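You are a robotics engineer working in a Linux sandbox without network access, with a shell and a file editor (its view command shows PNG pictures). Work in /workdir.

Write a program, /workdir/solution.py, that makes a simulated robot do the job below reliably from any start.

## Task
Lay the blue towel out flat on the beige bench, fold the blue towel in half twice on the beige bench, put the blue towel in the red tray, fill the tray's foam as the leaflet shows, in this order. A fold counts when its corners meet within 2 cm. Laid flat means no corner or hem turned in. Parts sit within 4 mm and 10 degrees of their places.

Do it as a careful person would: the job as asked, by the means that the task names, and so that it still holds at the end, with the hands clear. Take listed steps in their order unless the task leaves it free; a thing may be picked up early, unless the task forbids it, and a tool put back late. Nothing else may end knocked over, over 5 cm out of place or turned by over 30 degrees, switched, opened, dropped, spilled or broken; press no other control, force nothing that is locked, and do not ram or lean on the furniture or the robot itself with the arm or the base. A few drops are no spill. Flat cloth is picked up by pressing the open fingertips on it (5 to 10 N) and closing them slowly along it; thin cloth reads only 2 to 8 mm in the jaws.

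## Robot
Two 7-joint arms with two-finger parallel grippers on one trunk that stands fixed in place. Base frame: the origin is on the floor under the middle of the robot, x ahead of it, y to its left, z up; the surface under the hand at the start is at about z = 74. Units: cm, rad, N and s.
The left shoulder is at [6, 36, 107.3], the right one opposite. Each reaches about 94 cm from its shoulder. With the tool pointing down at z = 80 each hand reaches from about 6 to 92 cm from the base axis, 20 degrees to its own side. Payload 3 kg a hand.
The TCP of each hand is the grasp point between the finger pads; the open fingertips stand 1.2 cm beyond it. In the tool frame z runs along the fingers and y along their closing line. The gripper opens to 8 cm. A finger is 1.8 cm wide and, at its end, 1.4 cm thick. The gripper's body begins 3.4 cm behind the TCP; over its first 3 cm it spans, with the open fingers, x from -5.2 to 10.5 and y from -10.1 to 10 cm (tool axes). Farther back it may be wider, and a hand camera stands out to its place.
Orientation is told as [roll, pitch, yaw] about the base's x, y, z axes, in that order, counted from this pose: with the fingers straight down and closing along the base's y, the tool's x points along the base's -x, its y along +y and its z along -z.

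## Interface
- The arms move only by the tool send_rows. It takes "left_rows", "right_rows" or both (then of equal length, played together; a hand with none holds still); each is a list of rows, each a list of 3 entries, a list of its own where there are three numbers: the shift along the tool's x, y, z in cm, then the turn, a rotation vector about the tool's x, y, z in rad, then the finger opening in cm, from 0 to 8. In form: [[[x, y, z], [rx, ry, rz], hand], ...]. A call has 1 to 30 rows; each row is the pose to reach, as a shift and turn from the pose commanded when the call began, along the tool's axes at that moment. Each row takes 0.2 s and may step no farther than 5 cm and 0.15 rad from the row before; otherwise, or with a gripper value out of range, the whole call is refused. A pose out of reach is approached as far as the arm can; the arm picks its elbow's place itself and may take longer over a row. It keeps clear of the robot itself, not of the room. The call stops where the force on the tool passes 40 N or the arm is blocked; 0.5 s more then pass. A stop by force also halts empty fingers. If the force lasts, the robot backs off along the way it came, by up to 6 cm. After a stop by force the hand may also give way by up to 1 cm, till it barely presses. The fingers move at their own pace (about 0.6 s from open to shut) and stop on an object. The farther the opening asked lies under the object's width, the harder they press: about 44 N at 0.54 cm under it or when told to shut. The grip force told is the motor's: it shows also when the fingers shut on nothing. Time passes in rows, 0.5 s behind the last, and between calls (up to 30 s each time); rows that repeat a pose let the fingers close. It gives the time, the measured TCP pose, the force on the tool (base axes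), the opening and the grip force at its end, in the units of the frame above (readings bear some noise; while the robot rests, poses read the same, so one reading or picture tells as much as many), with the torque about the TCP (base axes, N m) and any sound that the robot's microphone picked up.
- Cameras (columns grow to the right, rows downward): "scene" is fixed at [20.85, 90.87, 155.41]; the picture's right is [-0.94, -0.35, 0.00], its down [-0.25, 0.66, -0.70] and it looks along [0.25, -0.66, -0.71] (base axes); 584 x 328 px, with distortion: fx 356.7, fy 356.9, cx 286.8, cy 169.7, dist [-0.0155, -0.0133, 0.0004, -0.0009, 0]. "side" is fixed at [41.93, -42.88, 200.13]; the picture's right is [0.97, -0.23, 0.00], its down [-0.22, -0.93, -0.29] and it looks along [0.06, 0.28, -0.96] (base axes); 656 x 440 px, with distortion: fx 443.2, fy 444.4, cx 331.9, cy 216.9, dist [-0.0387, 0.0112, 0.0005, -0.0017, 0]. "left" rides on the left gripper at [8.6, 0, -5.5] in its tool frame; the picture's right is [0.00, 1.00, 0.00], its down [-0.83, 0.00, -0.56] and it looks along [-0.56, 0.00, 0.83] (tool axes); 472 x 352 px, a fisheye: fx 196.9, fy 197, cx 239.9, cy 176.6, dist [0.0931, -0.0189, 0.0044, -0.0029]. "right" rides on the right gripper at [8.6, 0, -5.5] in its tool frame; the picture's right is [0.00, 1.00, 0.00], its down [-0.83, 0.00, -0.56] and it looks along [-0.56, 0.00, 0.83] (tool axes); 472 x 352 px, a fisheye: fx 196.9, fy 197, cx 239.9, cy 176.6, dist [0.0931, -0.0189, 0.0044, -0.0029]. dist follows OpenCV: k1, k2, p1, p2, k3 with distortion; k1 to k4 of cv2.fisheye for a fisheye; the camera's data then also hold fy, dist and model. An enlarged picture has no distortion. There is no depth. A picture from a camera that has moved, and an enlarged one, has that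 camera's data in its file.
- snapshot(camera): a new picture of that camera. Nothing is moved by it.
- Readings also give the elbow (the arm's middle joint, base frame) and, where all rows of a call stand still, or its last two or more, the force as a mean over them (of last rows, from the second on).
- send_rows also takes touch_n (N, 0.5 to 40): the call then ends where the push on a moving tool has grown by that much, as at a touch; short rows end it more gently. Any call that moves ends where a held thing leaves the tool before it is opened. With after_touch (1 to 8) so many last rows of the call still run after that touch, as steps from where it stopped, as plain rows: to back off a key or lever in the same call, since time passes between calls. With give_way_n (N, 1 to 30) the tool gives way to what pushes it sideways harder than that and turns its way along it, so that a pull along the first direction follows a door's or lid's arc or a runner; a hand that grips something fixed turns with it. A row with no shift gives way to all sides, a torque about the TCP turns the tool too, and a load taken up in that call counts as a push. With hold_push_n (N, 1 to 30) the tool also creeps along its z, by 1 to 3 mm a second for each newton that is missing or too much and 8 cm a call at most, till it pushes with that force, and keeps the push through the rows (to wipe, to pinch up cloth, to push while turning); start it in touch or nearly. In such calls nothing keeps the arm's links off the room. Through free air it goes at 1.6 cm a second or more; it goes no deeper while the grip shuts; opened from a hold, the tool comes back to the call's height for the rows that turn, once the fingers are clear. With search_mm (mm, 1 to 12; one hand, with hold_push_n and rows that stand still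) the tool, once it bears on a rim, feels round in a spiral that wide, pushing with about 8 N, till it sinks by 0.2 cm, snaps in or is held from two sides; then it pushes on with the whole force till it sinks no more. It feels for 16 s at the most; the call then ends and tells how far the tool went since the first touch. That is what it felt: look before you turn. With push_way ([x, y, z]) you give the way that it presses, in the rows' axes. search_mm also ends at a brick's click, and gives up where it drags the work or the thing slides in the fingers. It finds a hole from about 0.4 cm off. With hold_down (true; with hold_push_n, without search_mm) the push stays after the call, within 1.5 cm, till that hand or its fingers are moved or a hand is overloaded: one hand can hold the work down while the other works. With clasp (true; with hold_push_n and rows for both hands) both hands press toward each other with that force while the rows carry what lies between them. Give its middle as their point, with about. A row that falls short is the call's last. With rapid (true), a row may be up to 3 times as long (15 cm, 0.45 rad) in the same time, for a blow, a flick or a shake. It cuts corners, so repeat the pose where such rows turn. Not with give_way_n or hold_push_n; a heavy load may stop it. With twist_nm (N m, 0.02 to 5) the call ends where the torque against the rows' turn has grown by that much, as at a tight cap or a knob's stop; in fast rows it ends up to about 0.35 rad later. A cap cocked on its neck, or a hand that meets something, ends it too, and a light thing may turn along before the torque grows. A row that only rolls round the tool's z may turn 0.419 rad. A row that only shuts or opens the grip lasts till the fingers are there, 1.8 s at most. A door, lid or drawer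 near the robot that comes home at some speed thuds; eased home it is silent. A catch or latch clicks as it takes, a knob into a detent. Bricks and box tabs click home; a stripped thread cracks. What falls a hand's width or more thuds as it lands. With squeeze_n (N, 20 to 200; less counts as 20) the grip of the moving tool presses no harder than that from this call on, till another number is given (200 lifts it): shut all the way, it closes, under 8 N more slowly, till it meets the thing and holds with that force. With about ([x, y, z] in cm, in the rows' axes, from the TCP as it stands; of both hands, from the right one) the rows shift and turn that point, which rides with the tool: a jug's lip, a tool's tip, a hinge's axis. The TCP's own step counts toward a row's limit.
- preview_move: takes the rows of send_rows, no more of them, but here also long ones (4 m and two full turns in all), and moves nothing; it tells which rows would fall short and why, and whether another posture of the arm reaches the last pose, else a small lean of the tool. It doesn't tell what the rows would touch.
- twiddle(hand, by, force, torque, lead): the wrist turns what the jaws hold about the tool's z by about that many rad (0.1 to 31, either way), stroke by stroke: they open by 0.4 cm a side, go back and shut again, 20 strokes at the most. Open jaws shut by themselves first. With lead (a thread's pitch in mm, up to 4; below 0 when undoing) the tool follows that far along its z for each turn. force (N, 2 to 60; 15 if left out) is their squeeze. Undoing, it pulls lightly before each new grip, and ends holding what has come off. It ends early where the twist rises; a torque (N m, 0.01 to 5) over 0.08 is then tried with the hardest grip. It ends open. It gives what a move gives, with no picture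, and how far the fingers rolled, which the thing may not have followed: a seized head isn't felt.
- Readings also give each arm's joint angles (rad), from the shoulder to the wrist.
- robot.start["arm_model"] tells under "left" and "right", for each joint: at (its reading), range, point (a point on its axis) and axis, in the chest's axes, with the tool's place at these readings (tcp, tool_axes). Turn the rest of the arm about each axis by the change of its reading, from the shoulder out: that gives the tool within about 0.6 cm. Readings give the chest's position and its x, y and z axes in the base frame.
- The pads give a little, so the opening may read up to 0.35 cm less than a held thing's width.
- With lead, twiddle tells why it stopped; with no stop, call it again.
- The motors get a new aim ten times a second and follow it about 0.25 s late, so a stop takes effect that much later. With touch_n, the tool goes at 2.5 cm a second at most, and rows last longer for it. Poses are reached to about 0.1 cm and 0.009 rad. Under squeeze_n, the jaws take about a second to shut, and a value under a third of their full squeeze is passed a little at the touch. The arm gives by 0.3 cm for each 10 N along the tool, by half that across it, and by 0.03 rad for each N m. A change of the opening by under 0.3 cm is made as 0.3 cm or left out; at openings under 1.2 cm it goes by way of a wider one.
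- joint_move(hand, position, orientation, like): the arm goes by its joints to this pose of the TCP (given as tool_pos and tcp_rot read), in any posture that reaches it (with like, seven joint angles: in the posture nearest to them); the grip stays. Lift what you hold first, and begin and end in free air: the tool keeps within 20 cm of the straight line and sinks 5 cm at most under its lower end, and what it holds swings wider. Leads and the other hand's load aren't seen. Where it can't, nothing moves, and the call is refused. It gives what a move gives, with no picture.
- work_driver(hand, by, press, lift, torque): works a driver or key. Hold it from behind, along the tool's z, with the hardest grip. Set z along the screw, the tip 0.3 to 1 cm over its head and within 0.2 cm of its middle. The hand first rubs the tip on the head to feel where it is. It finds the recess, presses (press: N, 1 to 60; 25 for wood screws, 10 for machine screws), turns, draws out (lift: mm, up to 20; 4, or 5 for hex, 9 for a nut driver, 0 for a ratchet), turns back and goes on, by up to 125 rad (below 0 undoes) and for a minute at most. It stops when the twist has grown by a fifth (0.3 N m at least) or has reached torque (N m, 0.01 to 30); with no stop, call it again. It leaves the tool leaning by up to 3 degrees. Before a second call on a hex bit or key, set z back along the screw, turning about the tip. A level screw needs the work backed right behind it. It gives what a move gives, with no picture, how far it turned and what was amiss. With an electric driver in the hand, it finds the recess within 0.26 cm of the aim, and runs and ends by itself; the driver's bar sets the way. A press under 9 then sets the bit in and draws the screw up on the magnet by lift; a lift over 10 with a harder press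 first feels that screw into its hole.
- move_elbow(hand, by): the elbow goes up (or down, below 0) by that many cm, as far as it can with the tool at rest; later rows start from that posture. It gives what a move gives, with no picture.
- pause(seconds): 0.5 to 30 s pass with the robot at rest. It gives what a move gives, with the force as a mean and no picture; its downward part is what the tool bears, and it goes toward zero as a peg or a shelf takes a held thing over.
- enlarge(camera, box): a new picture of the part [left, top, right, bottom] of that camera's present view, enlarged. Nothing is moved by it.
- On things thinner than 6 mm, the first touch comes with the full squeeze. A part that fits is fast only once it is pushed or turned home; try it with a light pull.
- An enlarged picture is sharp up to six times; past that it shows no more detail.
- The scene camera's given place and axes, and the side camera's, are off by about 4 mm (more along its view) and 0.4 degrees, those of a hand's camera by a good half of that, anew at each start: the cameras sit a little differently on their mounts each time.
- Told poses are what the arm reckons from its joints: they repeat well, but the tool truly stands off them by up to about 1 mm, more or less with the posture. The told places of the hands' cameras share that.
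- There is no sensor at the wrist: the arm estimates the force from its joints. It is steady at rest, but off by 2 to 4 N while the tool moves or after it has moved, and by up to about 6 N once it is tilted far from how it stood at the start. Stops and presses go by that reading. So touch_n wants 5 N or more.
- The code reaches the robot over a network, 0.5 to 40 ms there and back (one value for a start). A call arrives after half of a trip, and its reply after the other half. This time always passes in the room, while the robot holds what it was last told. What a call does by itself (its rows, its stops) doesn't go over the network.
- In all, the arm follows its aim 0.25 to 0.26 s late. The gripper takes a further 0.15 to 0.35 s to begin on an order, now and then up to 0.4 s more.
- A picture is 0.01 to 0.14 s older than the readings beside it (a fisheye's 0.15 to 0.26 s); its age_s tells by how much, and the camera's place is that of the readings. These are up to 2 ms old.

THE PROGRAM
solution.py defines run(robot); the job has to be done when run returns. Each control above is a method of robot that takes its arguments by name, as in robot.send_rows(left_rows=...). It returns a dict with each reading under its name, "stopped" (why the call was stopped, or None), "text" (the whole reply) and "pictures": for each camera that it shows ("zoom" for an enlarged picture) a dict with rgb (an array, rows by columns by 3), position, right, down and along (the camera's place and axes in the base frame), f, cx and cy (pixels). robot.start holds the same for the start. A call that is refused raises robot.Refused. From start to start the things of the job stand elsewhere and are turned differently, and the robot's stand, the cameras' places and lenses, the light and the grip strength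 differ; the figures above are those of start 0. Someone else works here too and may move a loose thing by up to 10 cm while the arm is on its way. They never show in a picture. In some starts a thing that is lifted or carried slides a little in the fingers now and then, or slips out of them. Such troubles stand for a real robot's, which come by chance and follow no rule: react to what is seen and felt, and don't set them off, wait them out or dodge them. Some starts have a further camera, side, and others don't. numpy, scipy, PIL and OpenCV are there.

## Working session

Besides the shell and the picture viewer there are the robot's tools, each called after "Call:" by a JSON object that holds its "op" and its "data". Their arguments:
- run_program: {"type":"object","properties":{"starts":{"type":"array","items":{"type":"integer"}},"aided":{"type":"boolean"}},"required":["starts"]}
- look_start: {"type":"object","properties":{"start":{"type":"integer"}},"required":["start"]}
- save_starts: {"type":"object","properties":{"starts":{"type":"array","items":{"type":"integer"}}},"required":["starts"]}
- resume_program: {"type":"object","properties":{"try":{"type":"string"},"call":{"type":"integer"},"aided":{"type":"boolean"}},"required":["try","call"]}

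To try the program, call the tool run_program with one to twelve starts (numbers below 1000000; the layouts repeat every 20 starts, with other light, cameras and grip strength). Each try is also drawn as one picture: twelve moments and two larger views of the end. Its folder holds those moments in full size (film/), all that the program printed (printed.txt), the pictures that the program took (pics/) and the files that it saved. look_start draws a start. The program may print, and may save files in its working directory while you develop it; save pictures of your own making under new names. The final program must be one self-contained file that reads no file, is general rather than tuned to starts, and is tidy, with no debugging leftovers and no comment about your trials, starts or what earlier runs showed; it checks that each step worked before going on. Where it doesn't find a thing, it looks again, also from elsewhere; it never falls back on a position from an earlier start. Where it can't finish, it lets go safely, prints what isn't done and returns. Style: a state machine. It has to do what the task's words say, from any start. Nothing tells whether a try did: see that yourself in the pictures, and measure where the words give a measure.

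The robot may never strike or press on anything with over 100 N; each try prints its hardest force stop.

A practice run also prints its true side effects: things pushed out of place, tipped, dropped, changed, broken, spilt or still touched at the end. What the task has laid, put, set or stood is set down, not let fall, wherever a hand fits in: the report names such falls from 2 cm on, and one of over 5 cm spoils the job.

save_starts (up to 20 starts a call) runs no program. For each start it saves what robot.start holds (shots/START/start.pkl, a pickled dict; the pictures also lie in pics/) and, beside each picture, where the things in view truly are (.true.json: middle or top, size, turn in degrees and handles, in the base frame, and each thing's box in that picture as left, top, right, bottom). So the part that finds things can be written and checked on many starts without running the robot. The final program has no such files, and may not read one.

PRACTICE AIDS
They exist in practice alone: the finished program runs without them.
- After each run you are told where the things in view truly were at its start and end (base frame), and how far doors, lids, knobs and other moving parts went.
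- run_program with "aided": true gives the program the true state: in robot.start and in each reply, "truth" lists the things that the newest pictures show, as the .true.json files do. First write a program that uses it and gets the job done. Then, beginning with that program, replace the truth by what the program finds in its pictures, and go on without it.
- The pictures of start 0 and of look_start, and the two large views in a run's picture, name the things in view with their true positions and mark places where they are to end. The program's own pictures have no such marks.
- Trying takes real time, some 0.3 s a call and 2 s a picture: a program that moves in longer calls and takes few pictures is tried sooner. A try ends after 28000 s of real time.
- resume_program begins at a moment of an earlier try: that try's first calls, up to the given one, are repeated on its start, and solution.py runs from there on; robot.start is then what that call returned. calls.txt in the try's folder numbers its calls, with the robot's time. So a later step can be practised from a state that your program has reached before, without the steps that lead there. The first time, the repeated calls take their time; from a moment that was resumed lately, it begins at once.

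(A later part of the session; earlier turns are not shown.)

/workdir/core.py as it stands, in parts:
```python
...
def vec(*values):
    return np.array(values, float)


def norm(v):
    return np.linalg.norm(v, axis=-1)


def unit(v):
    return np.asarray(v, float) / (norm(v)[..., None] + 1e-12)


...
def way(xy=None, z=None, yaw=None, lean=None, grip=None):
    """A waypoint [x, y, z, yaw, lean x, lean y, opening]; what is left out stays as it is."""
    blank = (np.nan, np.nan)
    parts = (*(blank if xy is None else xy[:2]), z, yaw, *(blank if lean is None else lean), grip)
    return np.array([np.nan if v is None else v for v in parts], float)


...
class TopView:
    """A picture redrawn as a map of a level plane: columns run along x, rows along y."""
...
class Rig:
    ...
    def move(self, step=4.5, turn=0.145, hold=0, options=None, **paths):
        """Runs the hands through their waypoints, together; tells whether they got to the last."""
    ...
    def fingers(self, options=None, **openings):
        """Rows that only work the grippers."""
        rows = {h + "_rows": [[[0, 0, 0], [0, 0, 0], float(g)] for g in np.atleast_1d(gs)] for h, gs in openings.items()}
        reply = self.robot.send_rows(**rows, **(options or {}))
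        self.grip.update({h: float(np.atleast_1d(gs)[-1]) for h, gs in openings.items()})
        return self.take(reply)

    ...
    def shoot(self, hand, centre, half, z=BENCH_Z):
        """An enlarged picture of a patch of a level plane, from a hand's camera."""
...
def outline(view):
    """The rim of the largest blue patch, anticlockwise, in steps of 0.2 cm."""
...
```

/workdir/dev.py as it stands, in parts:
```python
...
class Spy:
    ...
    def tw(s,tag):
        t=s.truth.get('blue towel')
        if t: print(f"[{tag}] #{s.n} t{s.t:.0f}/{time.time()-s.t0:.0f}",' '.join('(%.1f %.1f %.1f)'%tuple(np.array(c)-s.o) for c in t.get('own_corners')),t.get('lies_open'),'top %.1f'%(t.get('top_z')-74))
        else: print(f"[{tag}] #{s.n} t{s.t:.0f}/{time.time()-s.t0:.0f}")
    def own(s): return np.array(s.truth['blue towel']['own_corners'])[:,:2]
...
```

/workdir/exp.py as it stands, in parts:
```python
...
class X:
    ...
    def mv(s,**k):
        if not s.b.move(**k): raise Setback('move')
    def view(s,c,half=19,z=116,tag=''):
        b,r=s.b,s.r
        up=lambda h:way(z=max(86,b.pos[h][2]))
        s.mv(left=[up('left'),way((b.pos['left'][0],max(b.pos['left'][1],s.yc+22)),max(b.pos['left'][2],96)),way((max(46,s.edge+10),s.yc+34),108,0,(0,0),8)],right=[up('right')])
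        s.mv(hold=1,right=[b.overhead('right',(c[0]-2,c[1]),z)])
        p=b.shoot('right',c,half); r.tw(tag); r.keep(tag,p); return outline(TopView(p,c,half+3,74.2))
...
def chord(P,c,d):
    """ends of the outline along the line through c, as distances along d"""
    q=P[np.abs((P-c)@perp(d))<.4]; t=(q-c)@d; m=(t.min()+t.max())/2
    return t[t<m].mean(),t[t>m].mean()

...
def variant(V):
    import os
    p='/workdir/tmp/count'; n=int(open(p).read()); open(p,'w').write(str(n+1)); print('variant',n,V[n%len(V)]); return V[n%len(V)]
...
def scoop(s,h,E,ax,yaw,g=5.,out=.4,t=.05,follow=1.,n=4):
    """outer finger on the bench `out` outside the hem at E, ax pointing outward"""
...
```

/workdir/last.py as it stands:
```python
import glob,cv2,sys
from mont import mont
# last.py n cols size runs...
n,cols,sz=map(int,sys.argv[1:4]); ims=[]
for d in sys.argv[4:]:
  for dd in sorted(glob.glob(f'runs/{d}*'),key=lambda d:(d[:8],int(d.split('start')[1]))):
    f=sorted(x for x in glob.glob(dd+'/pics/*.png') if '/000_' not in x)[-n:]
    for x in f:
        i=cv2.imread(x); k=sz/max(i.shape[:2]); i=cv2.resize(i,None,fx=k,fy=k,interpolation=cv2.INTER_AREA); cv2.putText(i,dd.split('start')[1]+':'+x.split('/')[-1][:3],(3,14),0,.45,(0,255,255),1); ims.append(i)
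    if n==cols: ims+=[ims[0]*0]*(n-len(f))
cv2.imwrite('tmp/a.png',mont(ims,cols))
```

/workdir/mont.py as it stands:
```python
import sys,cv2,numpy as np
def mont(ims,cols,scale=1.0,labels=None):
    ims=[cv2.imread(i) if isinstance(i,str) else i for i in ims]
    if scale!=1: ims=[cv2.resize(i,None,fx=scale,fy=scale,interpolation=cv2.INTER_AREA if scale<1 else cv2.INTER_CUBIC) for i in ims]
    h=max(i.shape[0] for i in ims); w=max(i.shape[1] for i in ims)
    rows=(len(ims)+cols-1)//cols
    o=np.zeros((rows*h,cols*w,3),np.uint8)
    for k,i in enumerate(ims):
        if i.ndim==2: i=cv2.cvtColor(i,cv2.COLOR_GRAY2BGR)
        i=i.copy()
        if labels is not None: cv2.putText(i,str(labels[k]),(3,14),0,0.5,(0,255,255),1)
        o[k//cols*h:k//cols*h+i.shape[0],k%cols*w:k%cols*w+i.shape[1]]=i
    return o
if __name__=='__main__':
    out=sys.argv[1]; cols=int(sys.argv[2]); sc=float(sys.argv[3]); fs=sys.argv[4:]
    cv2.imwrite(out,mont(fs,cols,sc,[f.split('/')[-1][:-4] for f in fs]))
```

View /workdir/tmp/a.png

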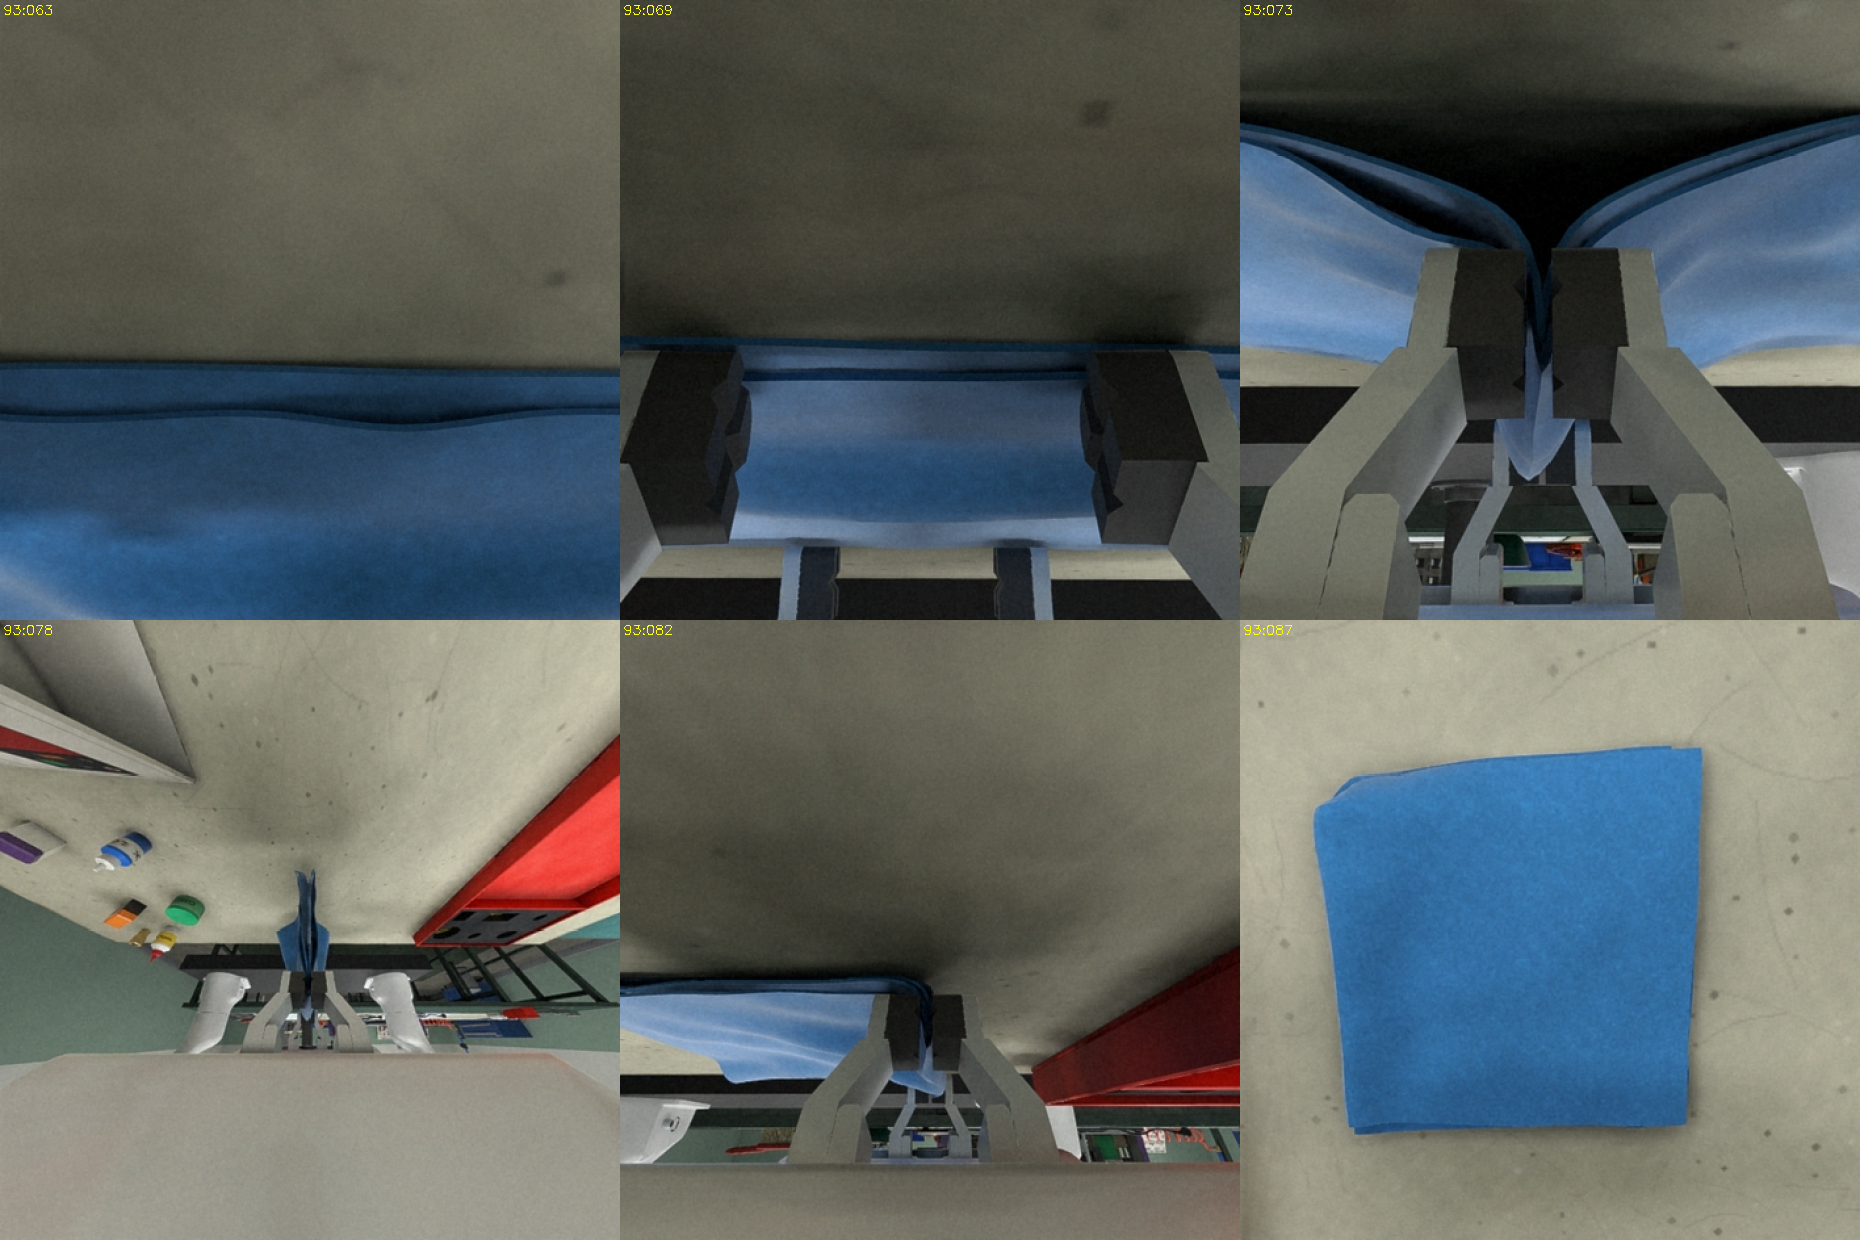

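```bash
cd /workdir && cat > solution.py <<'E'
import sys
sys.path.insert(0,'/workdir')
from exp import *
def run(robot):
    try: go(X(robot))
    except Setback as e: print('ABORT',e)
def go(s):
    b,r,edge,two,path=s.b,s.r,s.edge,s.two,s.path
    ex,ey,O=vec(1,0),vec(0,1),vec(0,0)
    v=variant(['hang','drag','corner'])
    c=vec(edge+16,s.ty+16); P=outline(TopView(b.shoot('right',c,13),c,15,74.3)); r.tw('sq')
    c=(P.min(0)+P.max(0))/2; c=c+ex*np.mean(chord(P,c,ex)); K=c+ey*chord(P,c,ey)[0]; G=vec(edge+27,s.ty-11.5); A='right'
    s.mv(left=way((edge+14,s.ty+30),92,-np.pi/2+1.57,(0,0)))if 0 else 0
    if v in('hang','drag'):
        scoop(s,A,K,-ey,0.,g=5.,t=.07)
        if v=='hang':
            s.mv(right=[way(K+ey*4,80),way(K+ey*12,93,lean=(0,0))],step=2.5); b.shoot(A,b.pos[A],12,84);  r.snapshot(camera='scene'); r.tw('up')
            s.mv(right=way(G+ey*8,94),hold=2,step=3)
            s.mv(right=[way(G+ey*7.5,90),way(G+ey*6,87.5),way(G+ey*2,85),way(G-ey*4,79.5),way(G-ey*6.5,77)],step=1.5)
        else:
            s.mv(right=[way(K+ey*3,80),way(K+ey*4+ex*5,84,lean=(0,0)),way(K+ex*11,85)],step=1.5); b.shoot(A,b.pos[A],12,84);r.tw('up')
            s.mv(right=[way(G+ey*7,85),way(G,83),way(G-ey*4,79.5),way(G-ey*6.5,77)],step=1.5)
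        b.move(step=.3,right=way(z=76.2)); b.shoot(A,G,12); b.fingers(right=[1,2,3]); s.mv(right=way(z=82),step=2)
    else:
        d=unit(-ex-ey); M=P[np.argmax(P@d)]
        scoop(s,A,M,d,-np.pi/4,g=6.,t=.06)
        s.mv(right=[way(M-d*5,80),way(M-d*14,99,lean=(0,0))],step=2.5); b.shoot(A,b.pos[A],12,84); r.tw('up')
        s.mv(right=way(G-d*10,100),hold=2,step=3)
        s.mv(right=[way(G-d*10,95),way(G-d*7,92),way(G+d*6,79.5),way(G+d*8.5,77)],step=1.5)
        b.move(step=.3,right=way(z=76.2)); b.shoot(A,G,12); b.fingers(right=[1,2,3]); s.mv(right=way(z=82),step=2)
    s.view(G,13,105,tag='tray'); o=r.own(); print('spread %.2f'%max(norm(p-q) for p in o for q in o))
E
echo 0 > tmp/count; tail -3 runs/028_start93/calls.txt
```

```text
65 124.0 s send_rows
66 129.1 s send_rows
67 129.2 s enlarge
```

Call:
{"op": "resume_program", "data": {"try": "runs/028_start93", "call": 67, "aided": true}}

```text
start 93: the program ran to its end; ended at 155 s after 16 calls; force stops 0; side effects: none; picture: runs/031_start93/film.png
truly, at the start (base frame, cm): blue towel middle [61.5, -11.7, 75.9], its own corners [[65.2, -10.1, 74.1], [70.9, -15.6, 75.6], [65.6, -23.0, 75.1], [52.7, -3.4, 74.1]], 31% lying open; beige bench top [59.7, -7.0, 74.0], turned -90.0 degrees; red tray top [63.0, -39.0, 74.4], turned -90.0 degrees; grease tin middle [50.2, 22.5, 75.8], turned 7.0 degrees; oil bottle middle [42.0, 32.1, 78.3], turned -12.0 degrees; threadlock bottle middle [61.6, 21.7, 77.5], turned 20.0 degrees; bit case middle [49.5, 34.5, 76.1], turned -66.0 degrees; earplug case middle [62.0, 33.5, 76.0], turned 24.0 degrees; air coupling middle [41.5, 38.9, 76.1], turned 105.0 degrees; leaflet middle [75.8, 31.4, 88.3], turned -94.0 degrees; red tray middle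 [56.5, -39.0, 75.5], turned -90.0 degrees
truly, at the end (base frame, cm): blue towel middle [62.1, -40.3, 75.7], its own corners [[68.0, -33.2, 74.5], [67.0, -35.7, 74.5], [67.1, -33.8, 74.5], [68.3, -32.3, 76.2]], 21% lying open; beige bench top [59.7, -7.0, 74.0], turned -90.0 degrees; red tray top [63.0, -39.0, 74.4], turned -90.0 degrees; grease tin middle [50.2, 22.5, 75.8], turned 7.0 degrees; oil bottle middle [42.0, 32.1, 78.3], turned -12.0 degrees; threadlock bottle middle [61.6, 21.7, 77.5], turned 20.0 degrees; bit case middle [49.5, 34.5, 76.1], turned -66.0 degrees; earplug case middle [62.0, 33.5, 76.0], turned 24.0 degrees; air coupling middle [41.5, 38.9, 76.1], turned 105.0 degrees; red tray middle [56.5, -39.0, 75.5], turned -90.0 degrees; leaflet middle [75.8, 31.4, 88.3], turned -94.0 degrees
```

Call:
{"op": "resume_program", "data": {"try": "runs/028_start93", "call": 67, "aided": true}}

```text
start 93: the program ran to its end; ended at 150 s after 14 calls; force stops 0; side effects: none; picture: runs/032_start93/film.png
truly, at the start (base frame, cm): blue towel middle [61.5, -11.7, 75.9], its own corners [[65.2, -10.1, 74.1], [70.9, -15.6, 75.6], [65.6, -23.0, 75.1], [52.7, -3.4, 74.1]], 31% lying open; beige bench top [59.7, -7.0, 74.0], turned -90.0 degrees; red tray top [63.0, -39.0, 74.4], turned -90.0 degrees; grease tin middle [50.2, 22.5, 75.8], turned 7.0 degrees; oil bottle middle [42.0, 32.1, 78.3], turned -12.0 degrees; threadlock bottle middle [61.6, 21.7, 77.5], turned 20.0 degrees; bit case middle [49.5, 34.5, 76.1], turned -66.0 degrees; earplug case middle [62.0, 33.5, 76.0], turned 24.0 degrees; air coupling middle [41.5, 38.9, 76.1], turned 105.0 degrees; leaflet middle [75.8, 31.4, 88.3], turned -94.0 degrees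; red tray middle [56.5, -39.0, 75.5], turned -90.0 degrees
truly, at the end (base frame, cm): blue towel middle [63.2, -40.3, 74.9], its own corners [[72.7, -34.6, 74.8], [70.7, -32.3, 74.5], [70.6, -32.3, 74.7], [69.6, -33.4, 76.2]], 26% lying open; beige bench top [59.7, -7.0, 74.0], turned -90.0 degrees; red tray top [63.0, -39.0, 74.4], turned -90.0 degrees; grease tin middle [50.2, 22.5, 75.8], turned 7.0 degrees; oil bottle middle [42.0, 32.1, 78.3], turned -12.0 degrees; threadlock bottle middle [61.6, 21.7, 77.5], turned 20.0 degrees; bit case middle [49.5, 34.5, 76.1], turned -66.0 degrees; earplug case middle [62.0, 33.5, 76.0], turned 24.0 degrees; air coupling middle [41.5, 38.9, 76.1], turned 105.0 degrees; red tray middle [56.5, -39.0, 75.5], turned -90.0 degrees; leaflet middle [75.8, 31.4, 88.3], turned -94.0 degrees
```

Call:
{"op": "resume_program", "data": {"try": "runs/028_start93", "call": 67, "aided": true}}

```text
start 93: the program ran to its end; ended at 154 s after 18 calls; force stops 1, the hardest at 40 N; side effects: none; picture: runs/033_start93/film.png
truly, at the start (base frame, cm): blue towel middle [61.5, -11.7, 75.9], its own corners [[65.2, -10.1, 74.1], [70.9, -15.6, 75.6], [65.6, -23.0, 75.1], [52.7, -3.4, 74.1]], 31% lying open; beige bench top [59.7, -7.0, 74.0], turned -90.0 degrees; red tray top [63.0, -39.0, 74.4], turned -90.0 degrees; grease tin middle [50.2, 22.5, 75.8], turned 7.0 degrees; oil bottle middle [42.0, 32.1, 78.3], turned -12.0 degrees; threadlock bottle middle [61.6, 21.7, 77.5], turned 20.0 degrees; bit case middle [49.5, 34.5, 76.1], turned -66.0 degrees; earplug case middle [62.0, 33.5, 76.0], turned 24.0 degrees; air coupling middle [41.5, 38.9, 76.1], turned 105.0 degrees; leaflet middle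 [75.8, 31.4, 88.3], turned -94.0 degrees; red tray middle [56.5, -39.0, 75.5], turned -90.0 degrees
truly, at the end (base frame, cm): blue towel middle [61.2, -39.5, 75.5], its own corners [[66.2, -31.0, 75.4], [72.0, -35.5, 74.6], [65.2, -30.2, 74.5], [65.1, -30.1, 76.3]], 25% lying open; beige bench top [59.7, -7.0, 74.0], turned -90.0 degrees; red tray top [63.0, -39.0, 74.4], turned -90.0 degrees; grease tin middle [50.2, 22.5, 75.8], turned 7.0 degrees; oil bottle middle [42.0, 32.1, 78.3], turned -12.0 degrees; threadlock bottle middle [61.6, 21.7, 77.5], turned 20.0 degrees; bit case middle [49.5, 34.5, 76.1], turned -66.0 degrees; earplug case middle [62.0, 33.5, 76.0], turned 24.0 degrees; air coupling middle [41.5, 38.9, 76.1], turned 105.0 degrees; red tray middle [56.5, -39.0, 75.5], turned -90.0 degrees; leaflet middle [75.8, 31.4, 88.3], turned -94.0 degrees
```

```bash
cd /workdir && cat runs/031*/log.txt runs/032*/log.txt runs/033*/log.txt; python3 last.py 4 4 400 031 032 033
```

```text
variant 0 hang
[sq] #1 t0/2 (23.9 24.7 0.8) (23.6 23.3 0.1) (23.6 23.8 0.3) (22.2 23.0 0.8) 0.25 top 2.2
   scoop 75.51 5.6 shut 1.21 again 1.21
[up] #8 t138/31 (22.9 20.1 4.0) (20.8 15.9 2.2) (21.2 18.4 2.3) (20.6 21.7 3.5) 0.1 top 19.7
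ABORT move
variant 1 drag
[sq] #1 t0/2 (23.9 24.7 0.8) (23.6 23.3 0.1) (23.6 23.8 0.3) (22.2 23.0 0.8) 0.25 top 2.2
   scoop 75.52 6.8 shut 1.21 again 1.21
[up] #7 t139/50 (33.6 16.6 0.2) (31.3 17.1 0.1) (31.3 17.5 0.3) (30.3 16.2 1.0) 0.18 top 11.7
ABORT move
variant 2 corner
[sq] #1 t0/3 (23.9 24.7 0.8) (23.6 23.3 0.1) (23.6 23.8 0.3) (22.2 23.0 0.8) 0.25 top 2.2
   scoop 75.48 6.2  !!4 stopped in row 3 (right hand):  limit at 40 N
 shut 2.33 again 0.37
[up] #7 t139/48 (18.6 19.8 6.7) (21.8 14.9 4.8) (17.0 18.9 5.3) (19.1 20.7 6.8) 0.1 top 26.3
[tray] #16 t154/117 (30.2 -3.5 1.4) (36.0 -8.0 0.6) (29.2 -2.7 0.5) (29.1 -2.6 2.3) 0.25 top 4.8
spread 8.76
```

View /workdir/tmp/a.png

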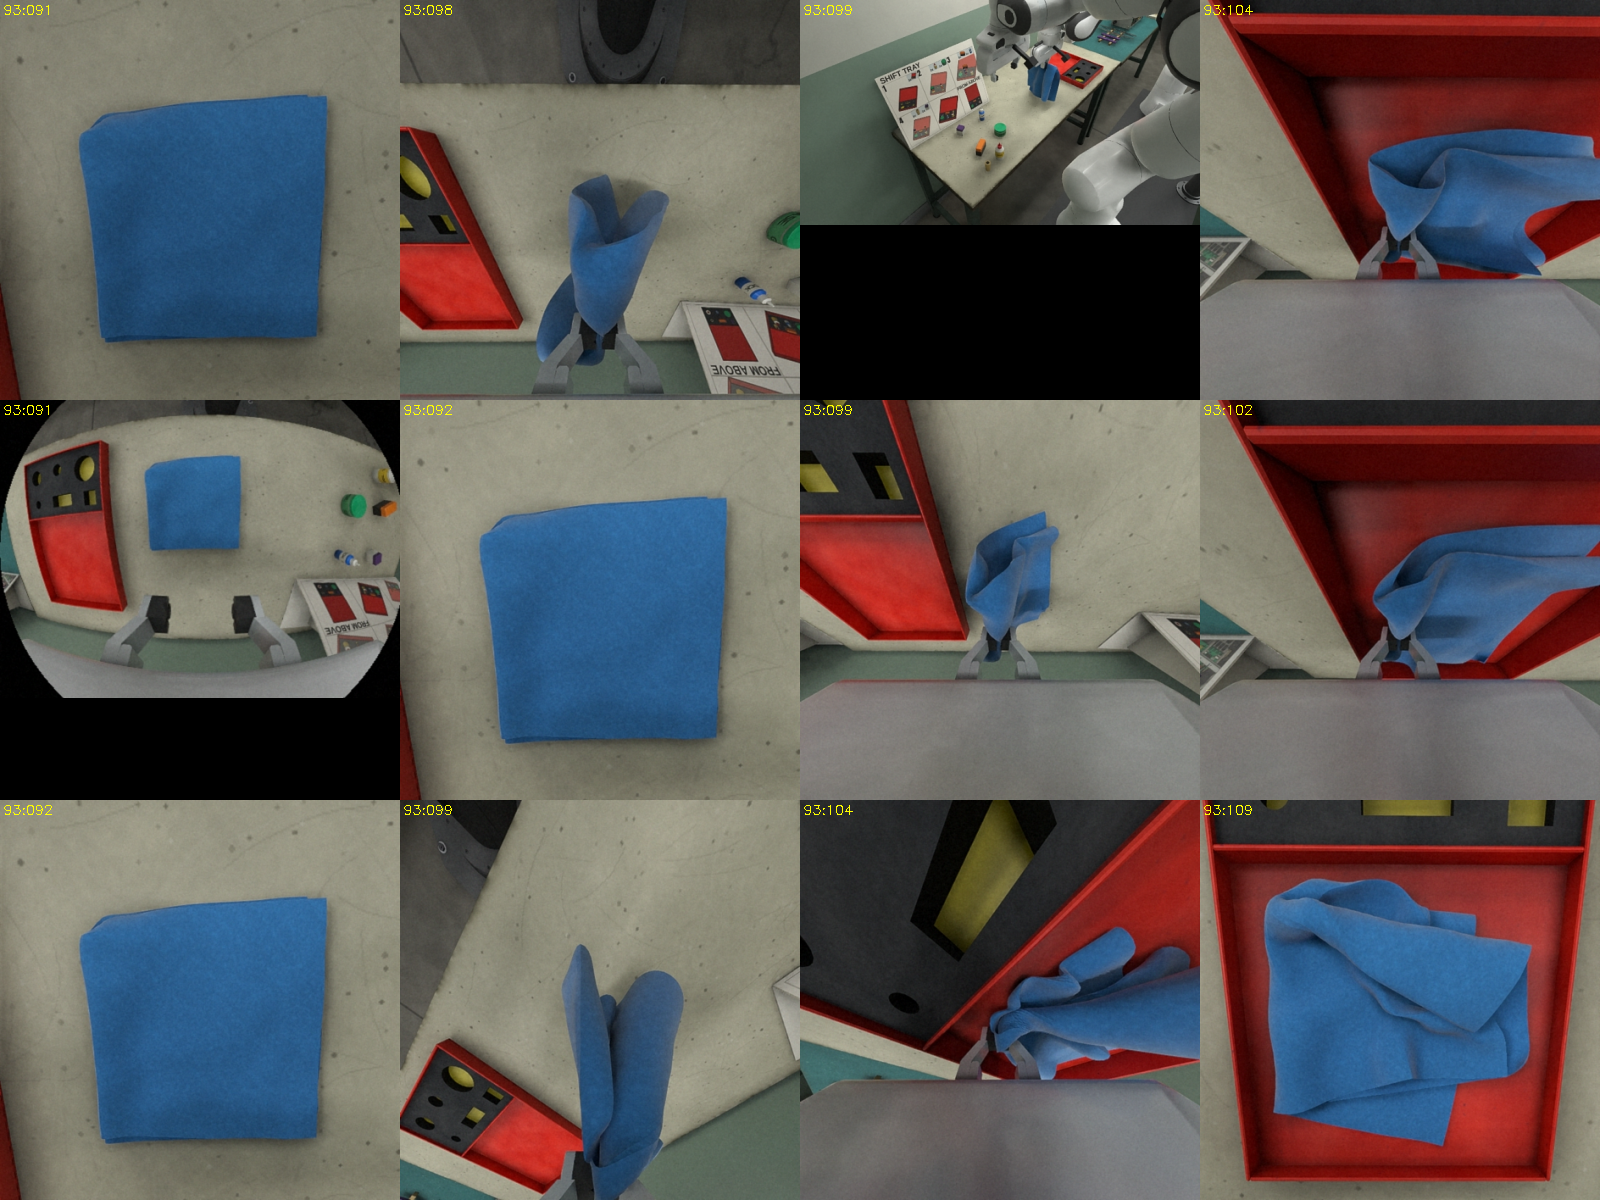

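```bash
cd /workdir && tail -4 runs/031*/calls.log | cut -c1-300; tail -3 runs/032*/calls.log | cut -c1-300; cat kin.py; grep -h "preview" runs/*/calls.log | head -8 | cut -c1-500
```

```text
11 send_rows  t146.5 |r4 [63.24,-45.48,76.66] [0.0,-0.0,0.0] w0.33 F[4.9,1.5,11.7] q[-0.6,0.7,0.4,2.1,-0.5,0.5,0.2]
12 enlarge camera=right box=[99,0,472,294]
13 send_rows  t154.3 |r3 [63.25,-45.58,76.8] [0.0,-0.0,0.0] w3.01 F[0.6,-0.2,1.0] q[-0.6,0.7,0.4,2.1,-0.5,0.5,0.2]
14 send_rows  t155.4 |r3 [62.92,-45.43,81.27] [0.0,0.0,0.0] w3.01 F[0.3,-1.2,-1.0] q[-0.6,0.6,0.4,2.1,-0.4,0.6,0.1]
10 enlarge camera=right box=[103,0,472,293]
11 send_rows  t148.9 |r3 [63.24,-45.51,76.99] [-0.01,-0.0,0.0] w3.04 F[-0.9,-0.5,0.5] q[-0.6,0.7,0.4,2.1,-0.5,0.5,0.2]
12 send_rows  t150.1 |r3 [62.9,-45.52,81.17] [-0.0,0.0,0.0] w3.04 F[0.6,-1.0,-1.0] q[-0.6,0.6,0.5,2.1,-0.5,0.6,0.1]
import numpy as np
from scipy.spatial.transform import Rotation as Rot
class Arm:
    def __init__(s,m,chest):
        s.q0=np.array(m['at']); s.ax=np.array(m['axis']); s.ax/=np.linalg.norm(s.ax,axis=1)[:,None]; s.pt=np.array(m['point'])+chest; s.tcp=np.array(m['tcp'])+chest; s.R0=np.array(m['tool_axes']).T; s.rng=np.array(m['range'])
    def fk(s,q):
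        R=np.eye(3); t=np.zeros(3); A=[];P=[]
        for a,p,M in zip(s.ax,s.pt,Rot.from_rotvec(s.ax*(q-s.q0)[:,None]).as_matrix()):
            A.append(R@a); P.append(R@p+t); t=t+R@(p-M@p); R=R@M
        p=R@s.tcp+t; A=np.array(A); P=np.array(P)
        return p,R@s.R0,np.vstack([np.cross(A,p-P).T/50,A.T]),P
    def ik(s,p,R,like,wt=np.array([1,1,2,1,2,1,.2])):
        q=np.array(like,float)
        for i in range(80):
            a,B,J,P=s.fk(q); e=np.r_[(p-a)/50,Rot.from_matrix(R@B.T).as_rotvec()]
            Ji=J.T@np.linalg.inv(J@J.T+1e-4*np.eye(6))
            d=Ji@e+(np.eye(7)-Ji@J)@((like-q)*wt)*(.2 if i<60 else 0)
            q=np.clip(q+d*min(1,.3/np.abs(d).max()),s.rng[:,0]+.1,s.rng[:,1]-.1)
        return q,np.linalg.norm(e)*50
2 preview_move  !! left hand would fall short: row 18 (row 18: the arm would meet the other arm; short by 0.5 cm and 0.0 rad; another posture of the arm reaches the last pose) / right hand would fall short: row 13,14,15,16,17,18 (row 13: the arm would meet the other arm; short by 1.0 cm and 0.0 rad; another posture of the arm reaches the last pose)
3 preview_move  !! every row is in reach
4 preview_move  !! every row is in reach
5 preview_move  !! every row is in reach
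6 preview_move  !! every row is in reach
7 preview_move  !! every row is in reach
8 preview_move  !! every row is in reach
9 preview_move  !! every row is in reach
```

```bash
cd /workdir && grep -h '!!' runs/*/calls.log | grep -v preview | sed 's/.*!! //' | sed 's/[0-9.]\+/N/g' | sort | uniq -c | sort -rn | cut -c1-330 | head -30; python3 -c "
import pickle
d=pickle.load(open('shots/0/start.pkl','rb')); print(d.keys()); print(d['arm_model']['left']['range'])"
```

```text
    104 stops so far: N,the hardest at N N
     31 stopped in row N (right hand): the force on the tool passed its limit at N N (the readings are from after the stop); the commanded pose is now the measured one
     26 stopped in row N (left hand): the force on the tool passed its limit at N N (the readings are from after the stop); the commanded pose is now the measured one
     22 left hand out of reach,approached as far as the arm can: row N (row N: the arm would meet the other arm; short by N cm and N rad)
     16 stops so far: N,the hardest at N N / stopped in row N (left hand): the force on the tool passed its limit at N N (the readings are from after the stop) (hand on the other arm); the commanded pose is now the measured one
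      9 stops so far: N,the hardest at N N / stopped in row N (right hand): the force on the tool passed its limit at N N (the readings are from after the stop); the commanded pose is now the measured one
      7 left hand out of reach,approached as far as the arm can: row N (row N: the arm would meet the other arm; short by N cm and N rad) / right hand out of reach,approached as far as the arm can: row N (row N: the arm would meet the other arm; short by N cm and N rad) / stops so far: N,the hardest at N N / stopped in row N (ri
      6 left hand out of reach,approached as far as the arm can: row N (row N: the arm would meet the other arm; short by N cm and N rad) / right hand out of reach,approached as far as the arm can: row N (row N: the arm would meet the other arm; short by N cm and N rad) / stops so far: N,the hardest at N N / stopped in row N (le
      6 left hand out of reach,approached as far as the arm can: row N (row N: the arm is stretched; short by N cm and N rad)
      5 stops so far: N,the hardest at N N / stopped in row N (right hand): the force on the tool passed its limit at N N (the readings are from after the stop) (hand on the other arm); the commanded pose is now the measured one
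      5 stopped in row N (right hand): the held thing left the tool; the commanded pose is now the measured one
      5 right hand out of reach,approached as far as the arm can: row N (row N: the arm would meet the other arm; short by N cm and N rad)
      3 stopped in row N (left hand): the held thing left the tool; the commanded pose is now the measured one
      2 stopped in row N (left hand): the arm was blocked (arm near the other arm); the commanded pose is now the measured one
      2 right hand out of reach,approached as far as the arm can: row N (row N: the arm would meet the other arm; short by N cm and N rad) / stops so far: N,the hardest at N N
      2 left hand out of reach,approached as far as the arm can: row N (row N: the arm would meet the robot's body; short by N cm and N rad)
      2 left hand out of reach,approached as far as the arm can: row N (row N: the arm would meet the other arm; short by N cm and N rad) / right hand out of reach,approached as far as the arm can: row N (row N: the arm would meet the other arm; short by N cm and N rad) / stops so far: N,the hardest at N N / stopped in row N (le
      1 stops so far: N,the hardest at N N / stopped in row N (left hand): the force on the tool passed its limit at N N (the readings are from after the stop); the commanded pose is now the measured one
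      1 stopped in row N (left hand): the force on the tool passed its limit at N N (the readings are from after the stop) (hand on the other arm); the commanded pose is now the measured one
      1 left hand out of reach,approached as far as the arm can: row N (row N: the arm would meet the other arm; short by N cm and N rad) / stops so far: N,the hardest at N N / stopped in row N (right hand): the force on the tool passed its limit at N N (the readings are from after the stop) (hand on the other arm); the commande
      1 left hand out of reach,approached as far as the arm can: row N (row N: the arm would meet the other arm; short by N cm and N rad) / stops so far: N,the hardest at N N / stopped in row N (left hand): the force on the tool passed its limit at N N (the readings are from after the stop) (hand on the other arm); the commanded
      1 left hand out of reach,approached as far as the arm can: row N (row N: the arm would meet the other arm; short by N cm and N rad) / stopped in row N (left hand): the force on the tool passed its limit at N N (the readings are from after the stop); the commanded pose is now the measured one
      1 left hand out of reach,approached as far as the arm can: row N (row N: the arm would meet the other arm; short by N cm and N rad) / right hand out of reach,approached as far as the arm can: row N (row N: the arm would meet the other arm; short by N cm and N rad) / stops so far: N,the hardest at N N
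      1 left hand out of reach,approached as far as the arm can: row N (row N: joint N,N at its end (N is at the shoulder); short by N cm and N rad) / stops so far: N,the hardest at N N / stopped in row N (right hand): the force on the tool passed its limit at N N (the readings are from after the stop); the commanded pose is now
      1 left hand out of reach,approached as far as the arm can: row N (row N: joint N at its end (N is at the shoulder); short by N cm and N rad) / stops so far: N,the hardest at N N
      1 left hand out of reach,approached as far as the arm can: row N (row N: joint N at its end (N is at the shoulder); short by N cm and N rad)
dict_keys(['stopped', 'text', 'time', 'left_tool_pos', 'left_tcp_rot', 'left_ft_force', 'left_torque', 'left_gripper_width', 'left_grip_force', 'left_joint angles', 'left_elbow', 'right_tool_pos', 'right_tcp_rot', 'right_ft_force', 'right_torque', 'right_gripper_width', 'right_grip_force', 'right_joint angles', 'right_elbow', 'chest position', 'chest axes', 'pictures', 'arm_model'])
[[-2.86234, 2.86234], [-1.72788, 1.72788], [-2.86234, 2.86234], [0.10472, 3.03687], [-2.86234, 2.86234], [-0.57596, 3.12414], [-3.64774, 2.07694]]
```

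```bash
cd /workdir && python3 -c "
import pickle,numpy as np
np.set_printoptions(precision=1,suppress=True,legacy='1.25',linewidth=200)
T=pickle.load(open('data/truth.pkl','rb'))
for n in range(20):
    t=T[n]; e=t['beige bench_top']['top'][0]-23.75; ty=t['red tray']['centre'][1]+11.5; o=np.array([e,ty])
    l=t['leaflet']; a=np.radians(l['yaw']); u=np.array([np.cos(a),np.sin(a)]); v=np.array([-u[1],u[0]]); c=np.array(l['centre'][:2])-o
    ps=sorted([(round(t[k]['centre'][1]-ty),round(t[k]['centre'][0]-e),k[:3]) for k in t if k.split()[0] in('grease','oil','threadlock','bit','earplug','air')])
    print(n,round(e),round(ty,1),t['red tray']['yaw'],'foot',c+u*21-v*7.25,l['yaw'],' '.join('%s(%d,%d)'%(k,x,y) for y,x,k in ps))
d=pickle.load(open('data/survey0.pkl','rb')); print(type(d), d.keys() if isinstance(d,dict) else len(d))
"
```

```text
0 36 -22.5 -90.0 foot [32.6 35. ] -91.0 bit(26,37) ear(16,46) gre(2,47) thr(21,53) oil(16,55) air(10,68)
1 36 -17.5 -90.0 foot [32.9 37.4] -91.0 air(30,28) oil(6,36) ear(5,42) thr(22,45) gre(11,51) bit(5,69)
2 41 -12.5 -90.0 foot [33.1 38. ] -90.0 oil(25,36) gre(6,40) air(18,40) thr(10,48) ear(17,51) bit(19,65)
3 46 -12.5 -90.0 foot [31.6 35.3] -90.0 bit(26,39) oil(16,42) ear(1,47) thr(13,48) gre(14,64) air(26,64)
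4 46 -17.5 -90.0 foot [33.2 37. ] -89.0 gre(19,33) bit(23,42) ear(24,48) oil(5,49) air(17,55) thr(11,64)
5 31 -22.5 -90.0 foot [31.1 37.8] -93.0 air(4,34) oil(20,34) thr(26,38) ear(14,54) gre(26,62) bit(10,63)
6 31 -12.5 -90.0 foot [33.1 35.6] -82.0 air(10,31) oil(7,38) gre(16,39) bit(23,47) ear(6,56) thr(23,56)
7 36 -22.5 -90.0 foot [33.1 37.3] -90.0 air(18,32) bit(10,33) ear(28,38) oil(16,39) thr(18,47) gre(14,66)
8 26 -12.5 -90.0 foot [30.9 38.6] -91.0 thr(41,29) ear(25,41) air(20,46) gre(16,56) bit(5,61) oil(17,69)
9 36 -22.5 -90.0 foot [33.2 38. ] -90.0 air(22,37) bit(10,44) gre(22,48) thr(6,52) oil(12,52) ear(22,65)
10 36 -22.5 -90.0 foot [32.6 33.6] -90.0 thr(19,39) gre(26,40) ear(24,47) bit(11,53) oil(8,62) air(2,66)
11 31 -27.5 -90.0 foot [33.2 38. ] -90.0 thr(2,36) oil(3,49) air(14,49) gre(27,55) ear(12,56) bit(3,65)
12 41 -22.5 -90.0 foot [33.2 38. ] -90.0 air(23,35) ear(15,38) oil(24,44) bit(14,45) thr(23,54) gre(13,63)
13 36 -27.5 -90.0 foot [31.2 38.5] -94.0 thr(26,49) gre(14,50) oil(6,60) ear(26,61) bit(14,62) air(6,66)
14 36 -17.5 -90.0 foot [33.4 32.8] -89.0 ear(23,38) oil(5,43) thr(20,49) bit(4,50) gre(16,58) air(13,67)
15 36 -7.5 -90.0 foot [29.9 32.7] -89.0 bit(11,39) thr(4,47) ear(12,47) air(15,54) oil(15,61) gre(17,68)
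16 41 -12.5 -90.0 foot [33.2 36.7] -91.0 gre(6,35) air(18,35) bit(22,46) ear(8,57) oil(17,57) thr(24,57)
17 26 -12.5 -90.0 foot [33.3 35.7] -84.0 air(7,27) thr(13,40) ear(8,44) oil(8,53) gre(23,56) bit(10,62)
18 26 -7.5 -90.0 foot [33.3 34.3] -91.0 ear(21,32) thr(16,37) oil(6,40) gre(14,48) bit(12,58) air(29,64)
19 41 -17.5 -90.0 foot [32.1 34.3] -91.0 air(15,37) thr(17,42) bit(26,48) ear(17,57) gre(25,63) oil(13,68)
<class 'dict'> dict_keys(['towel', 'towel_f', 'parts', 'parts_f', 'foam', 'truth'])
```

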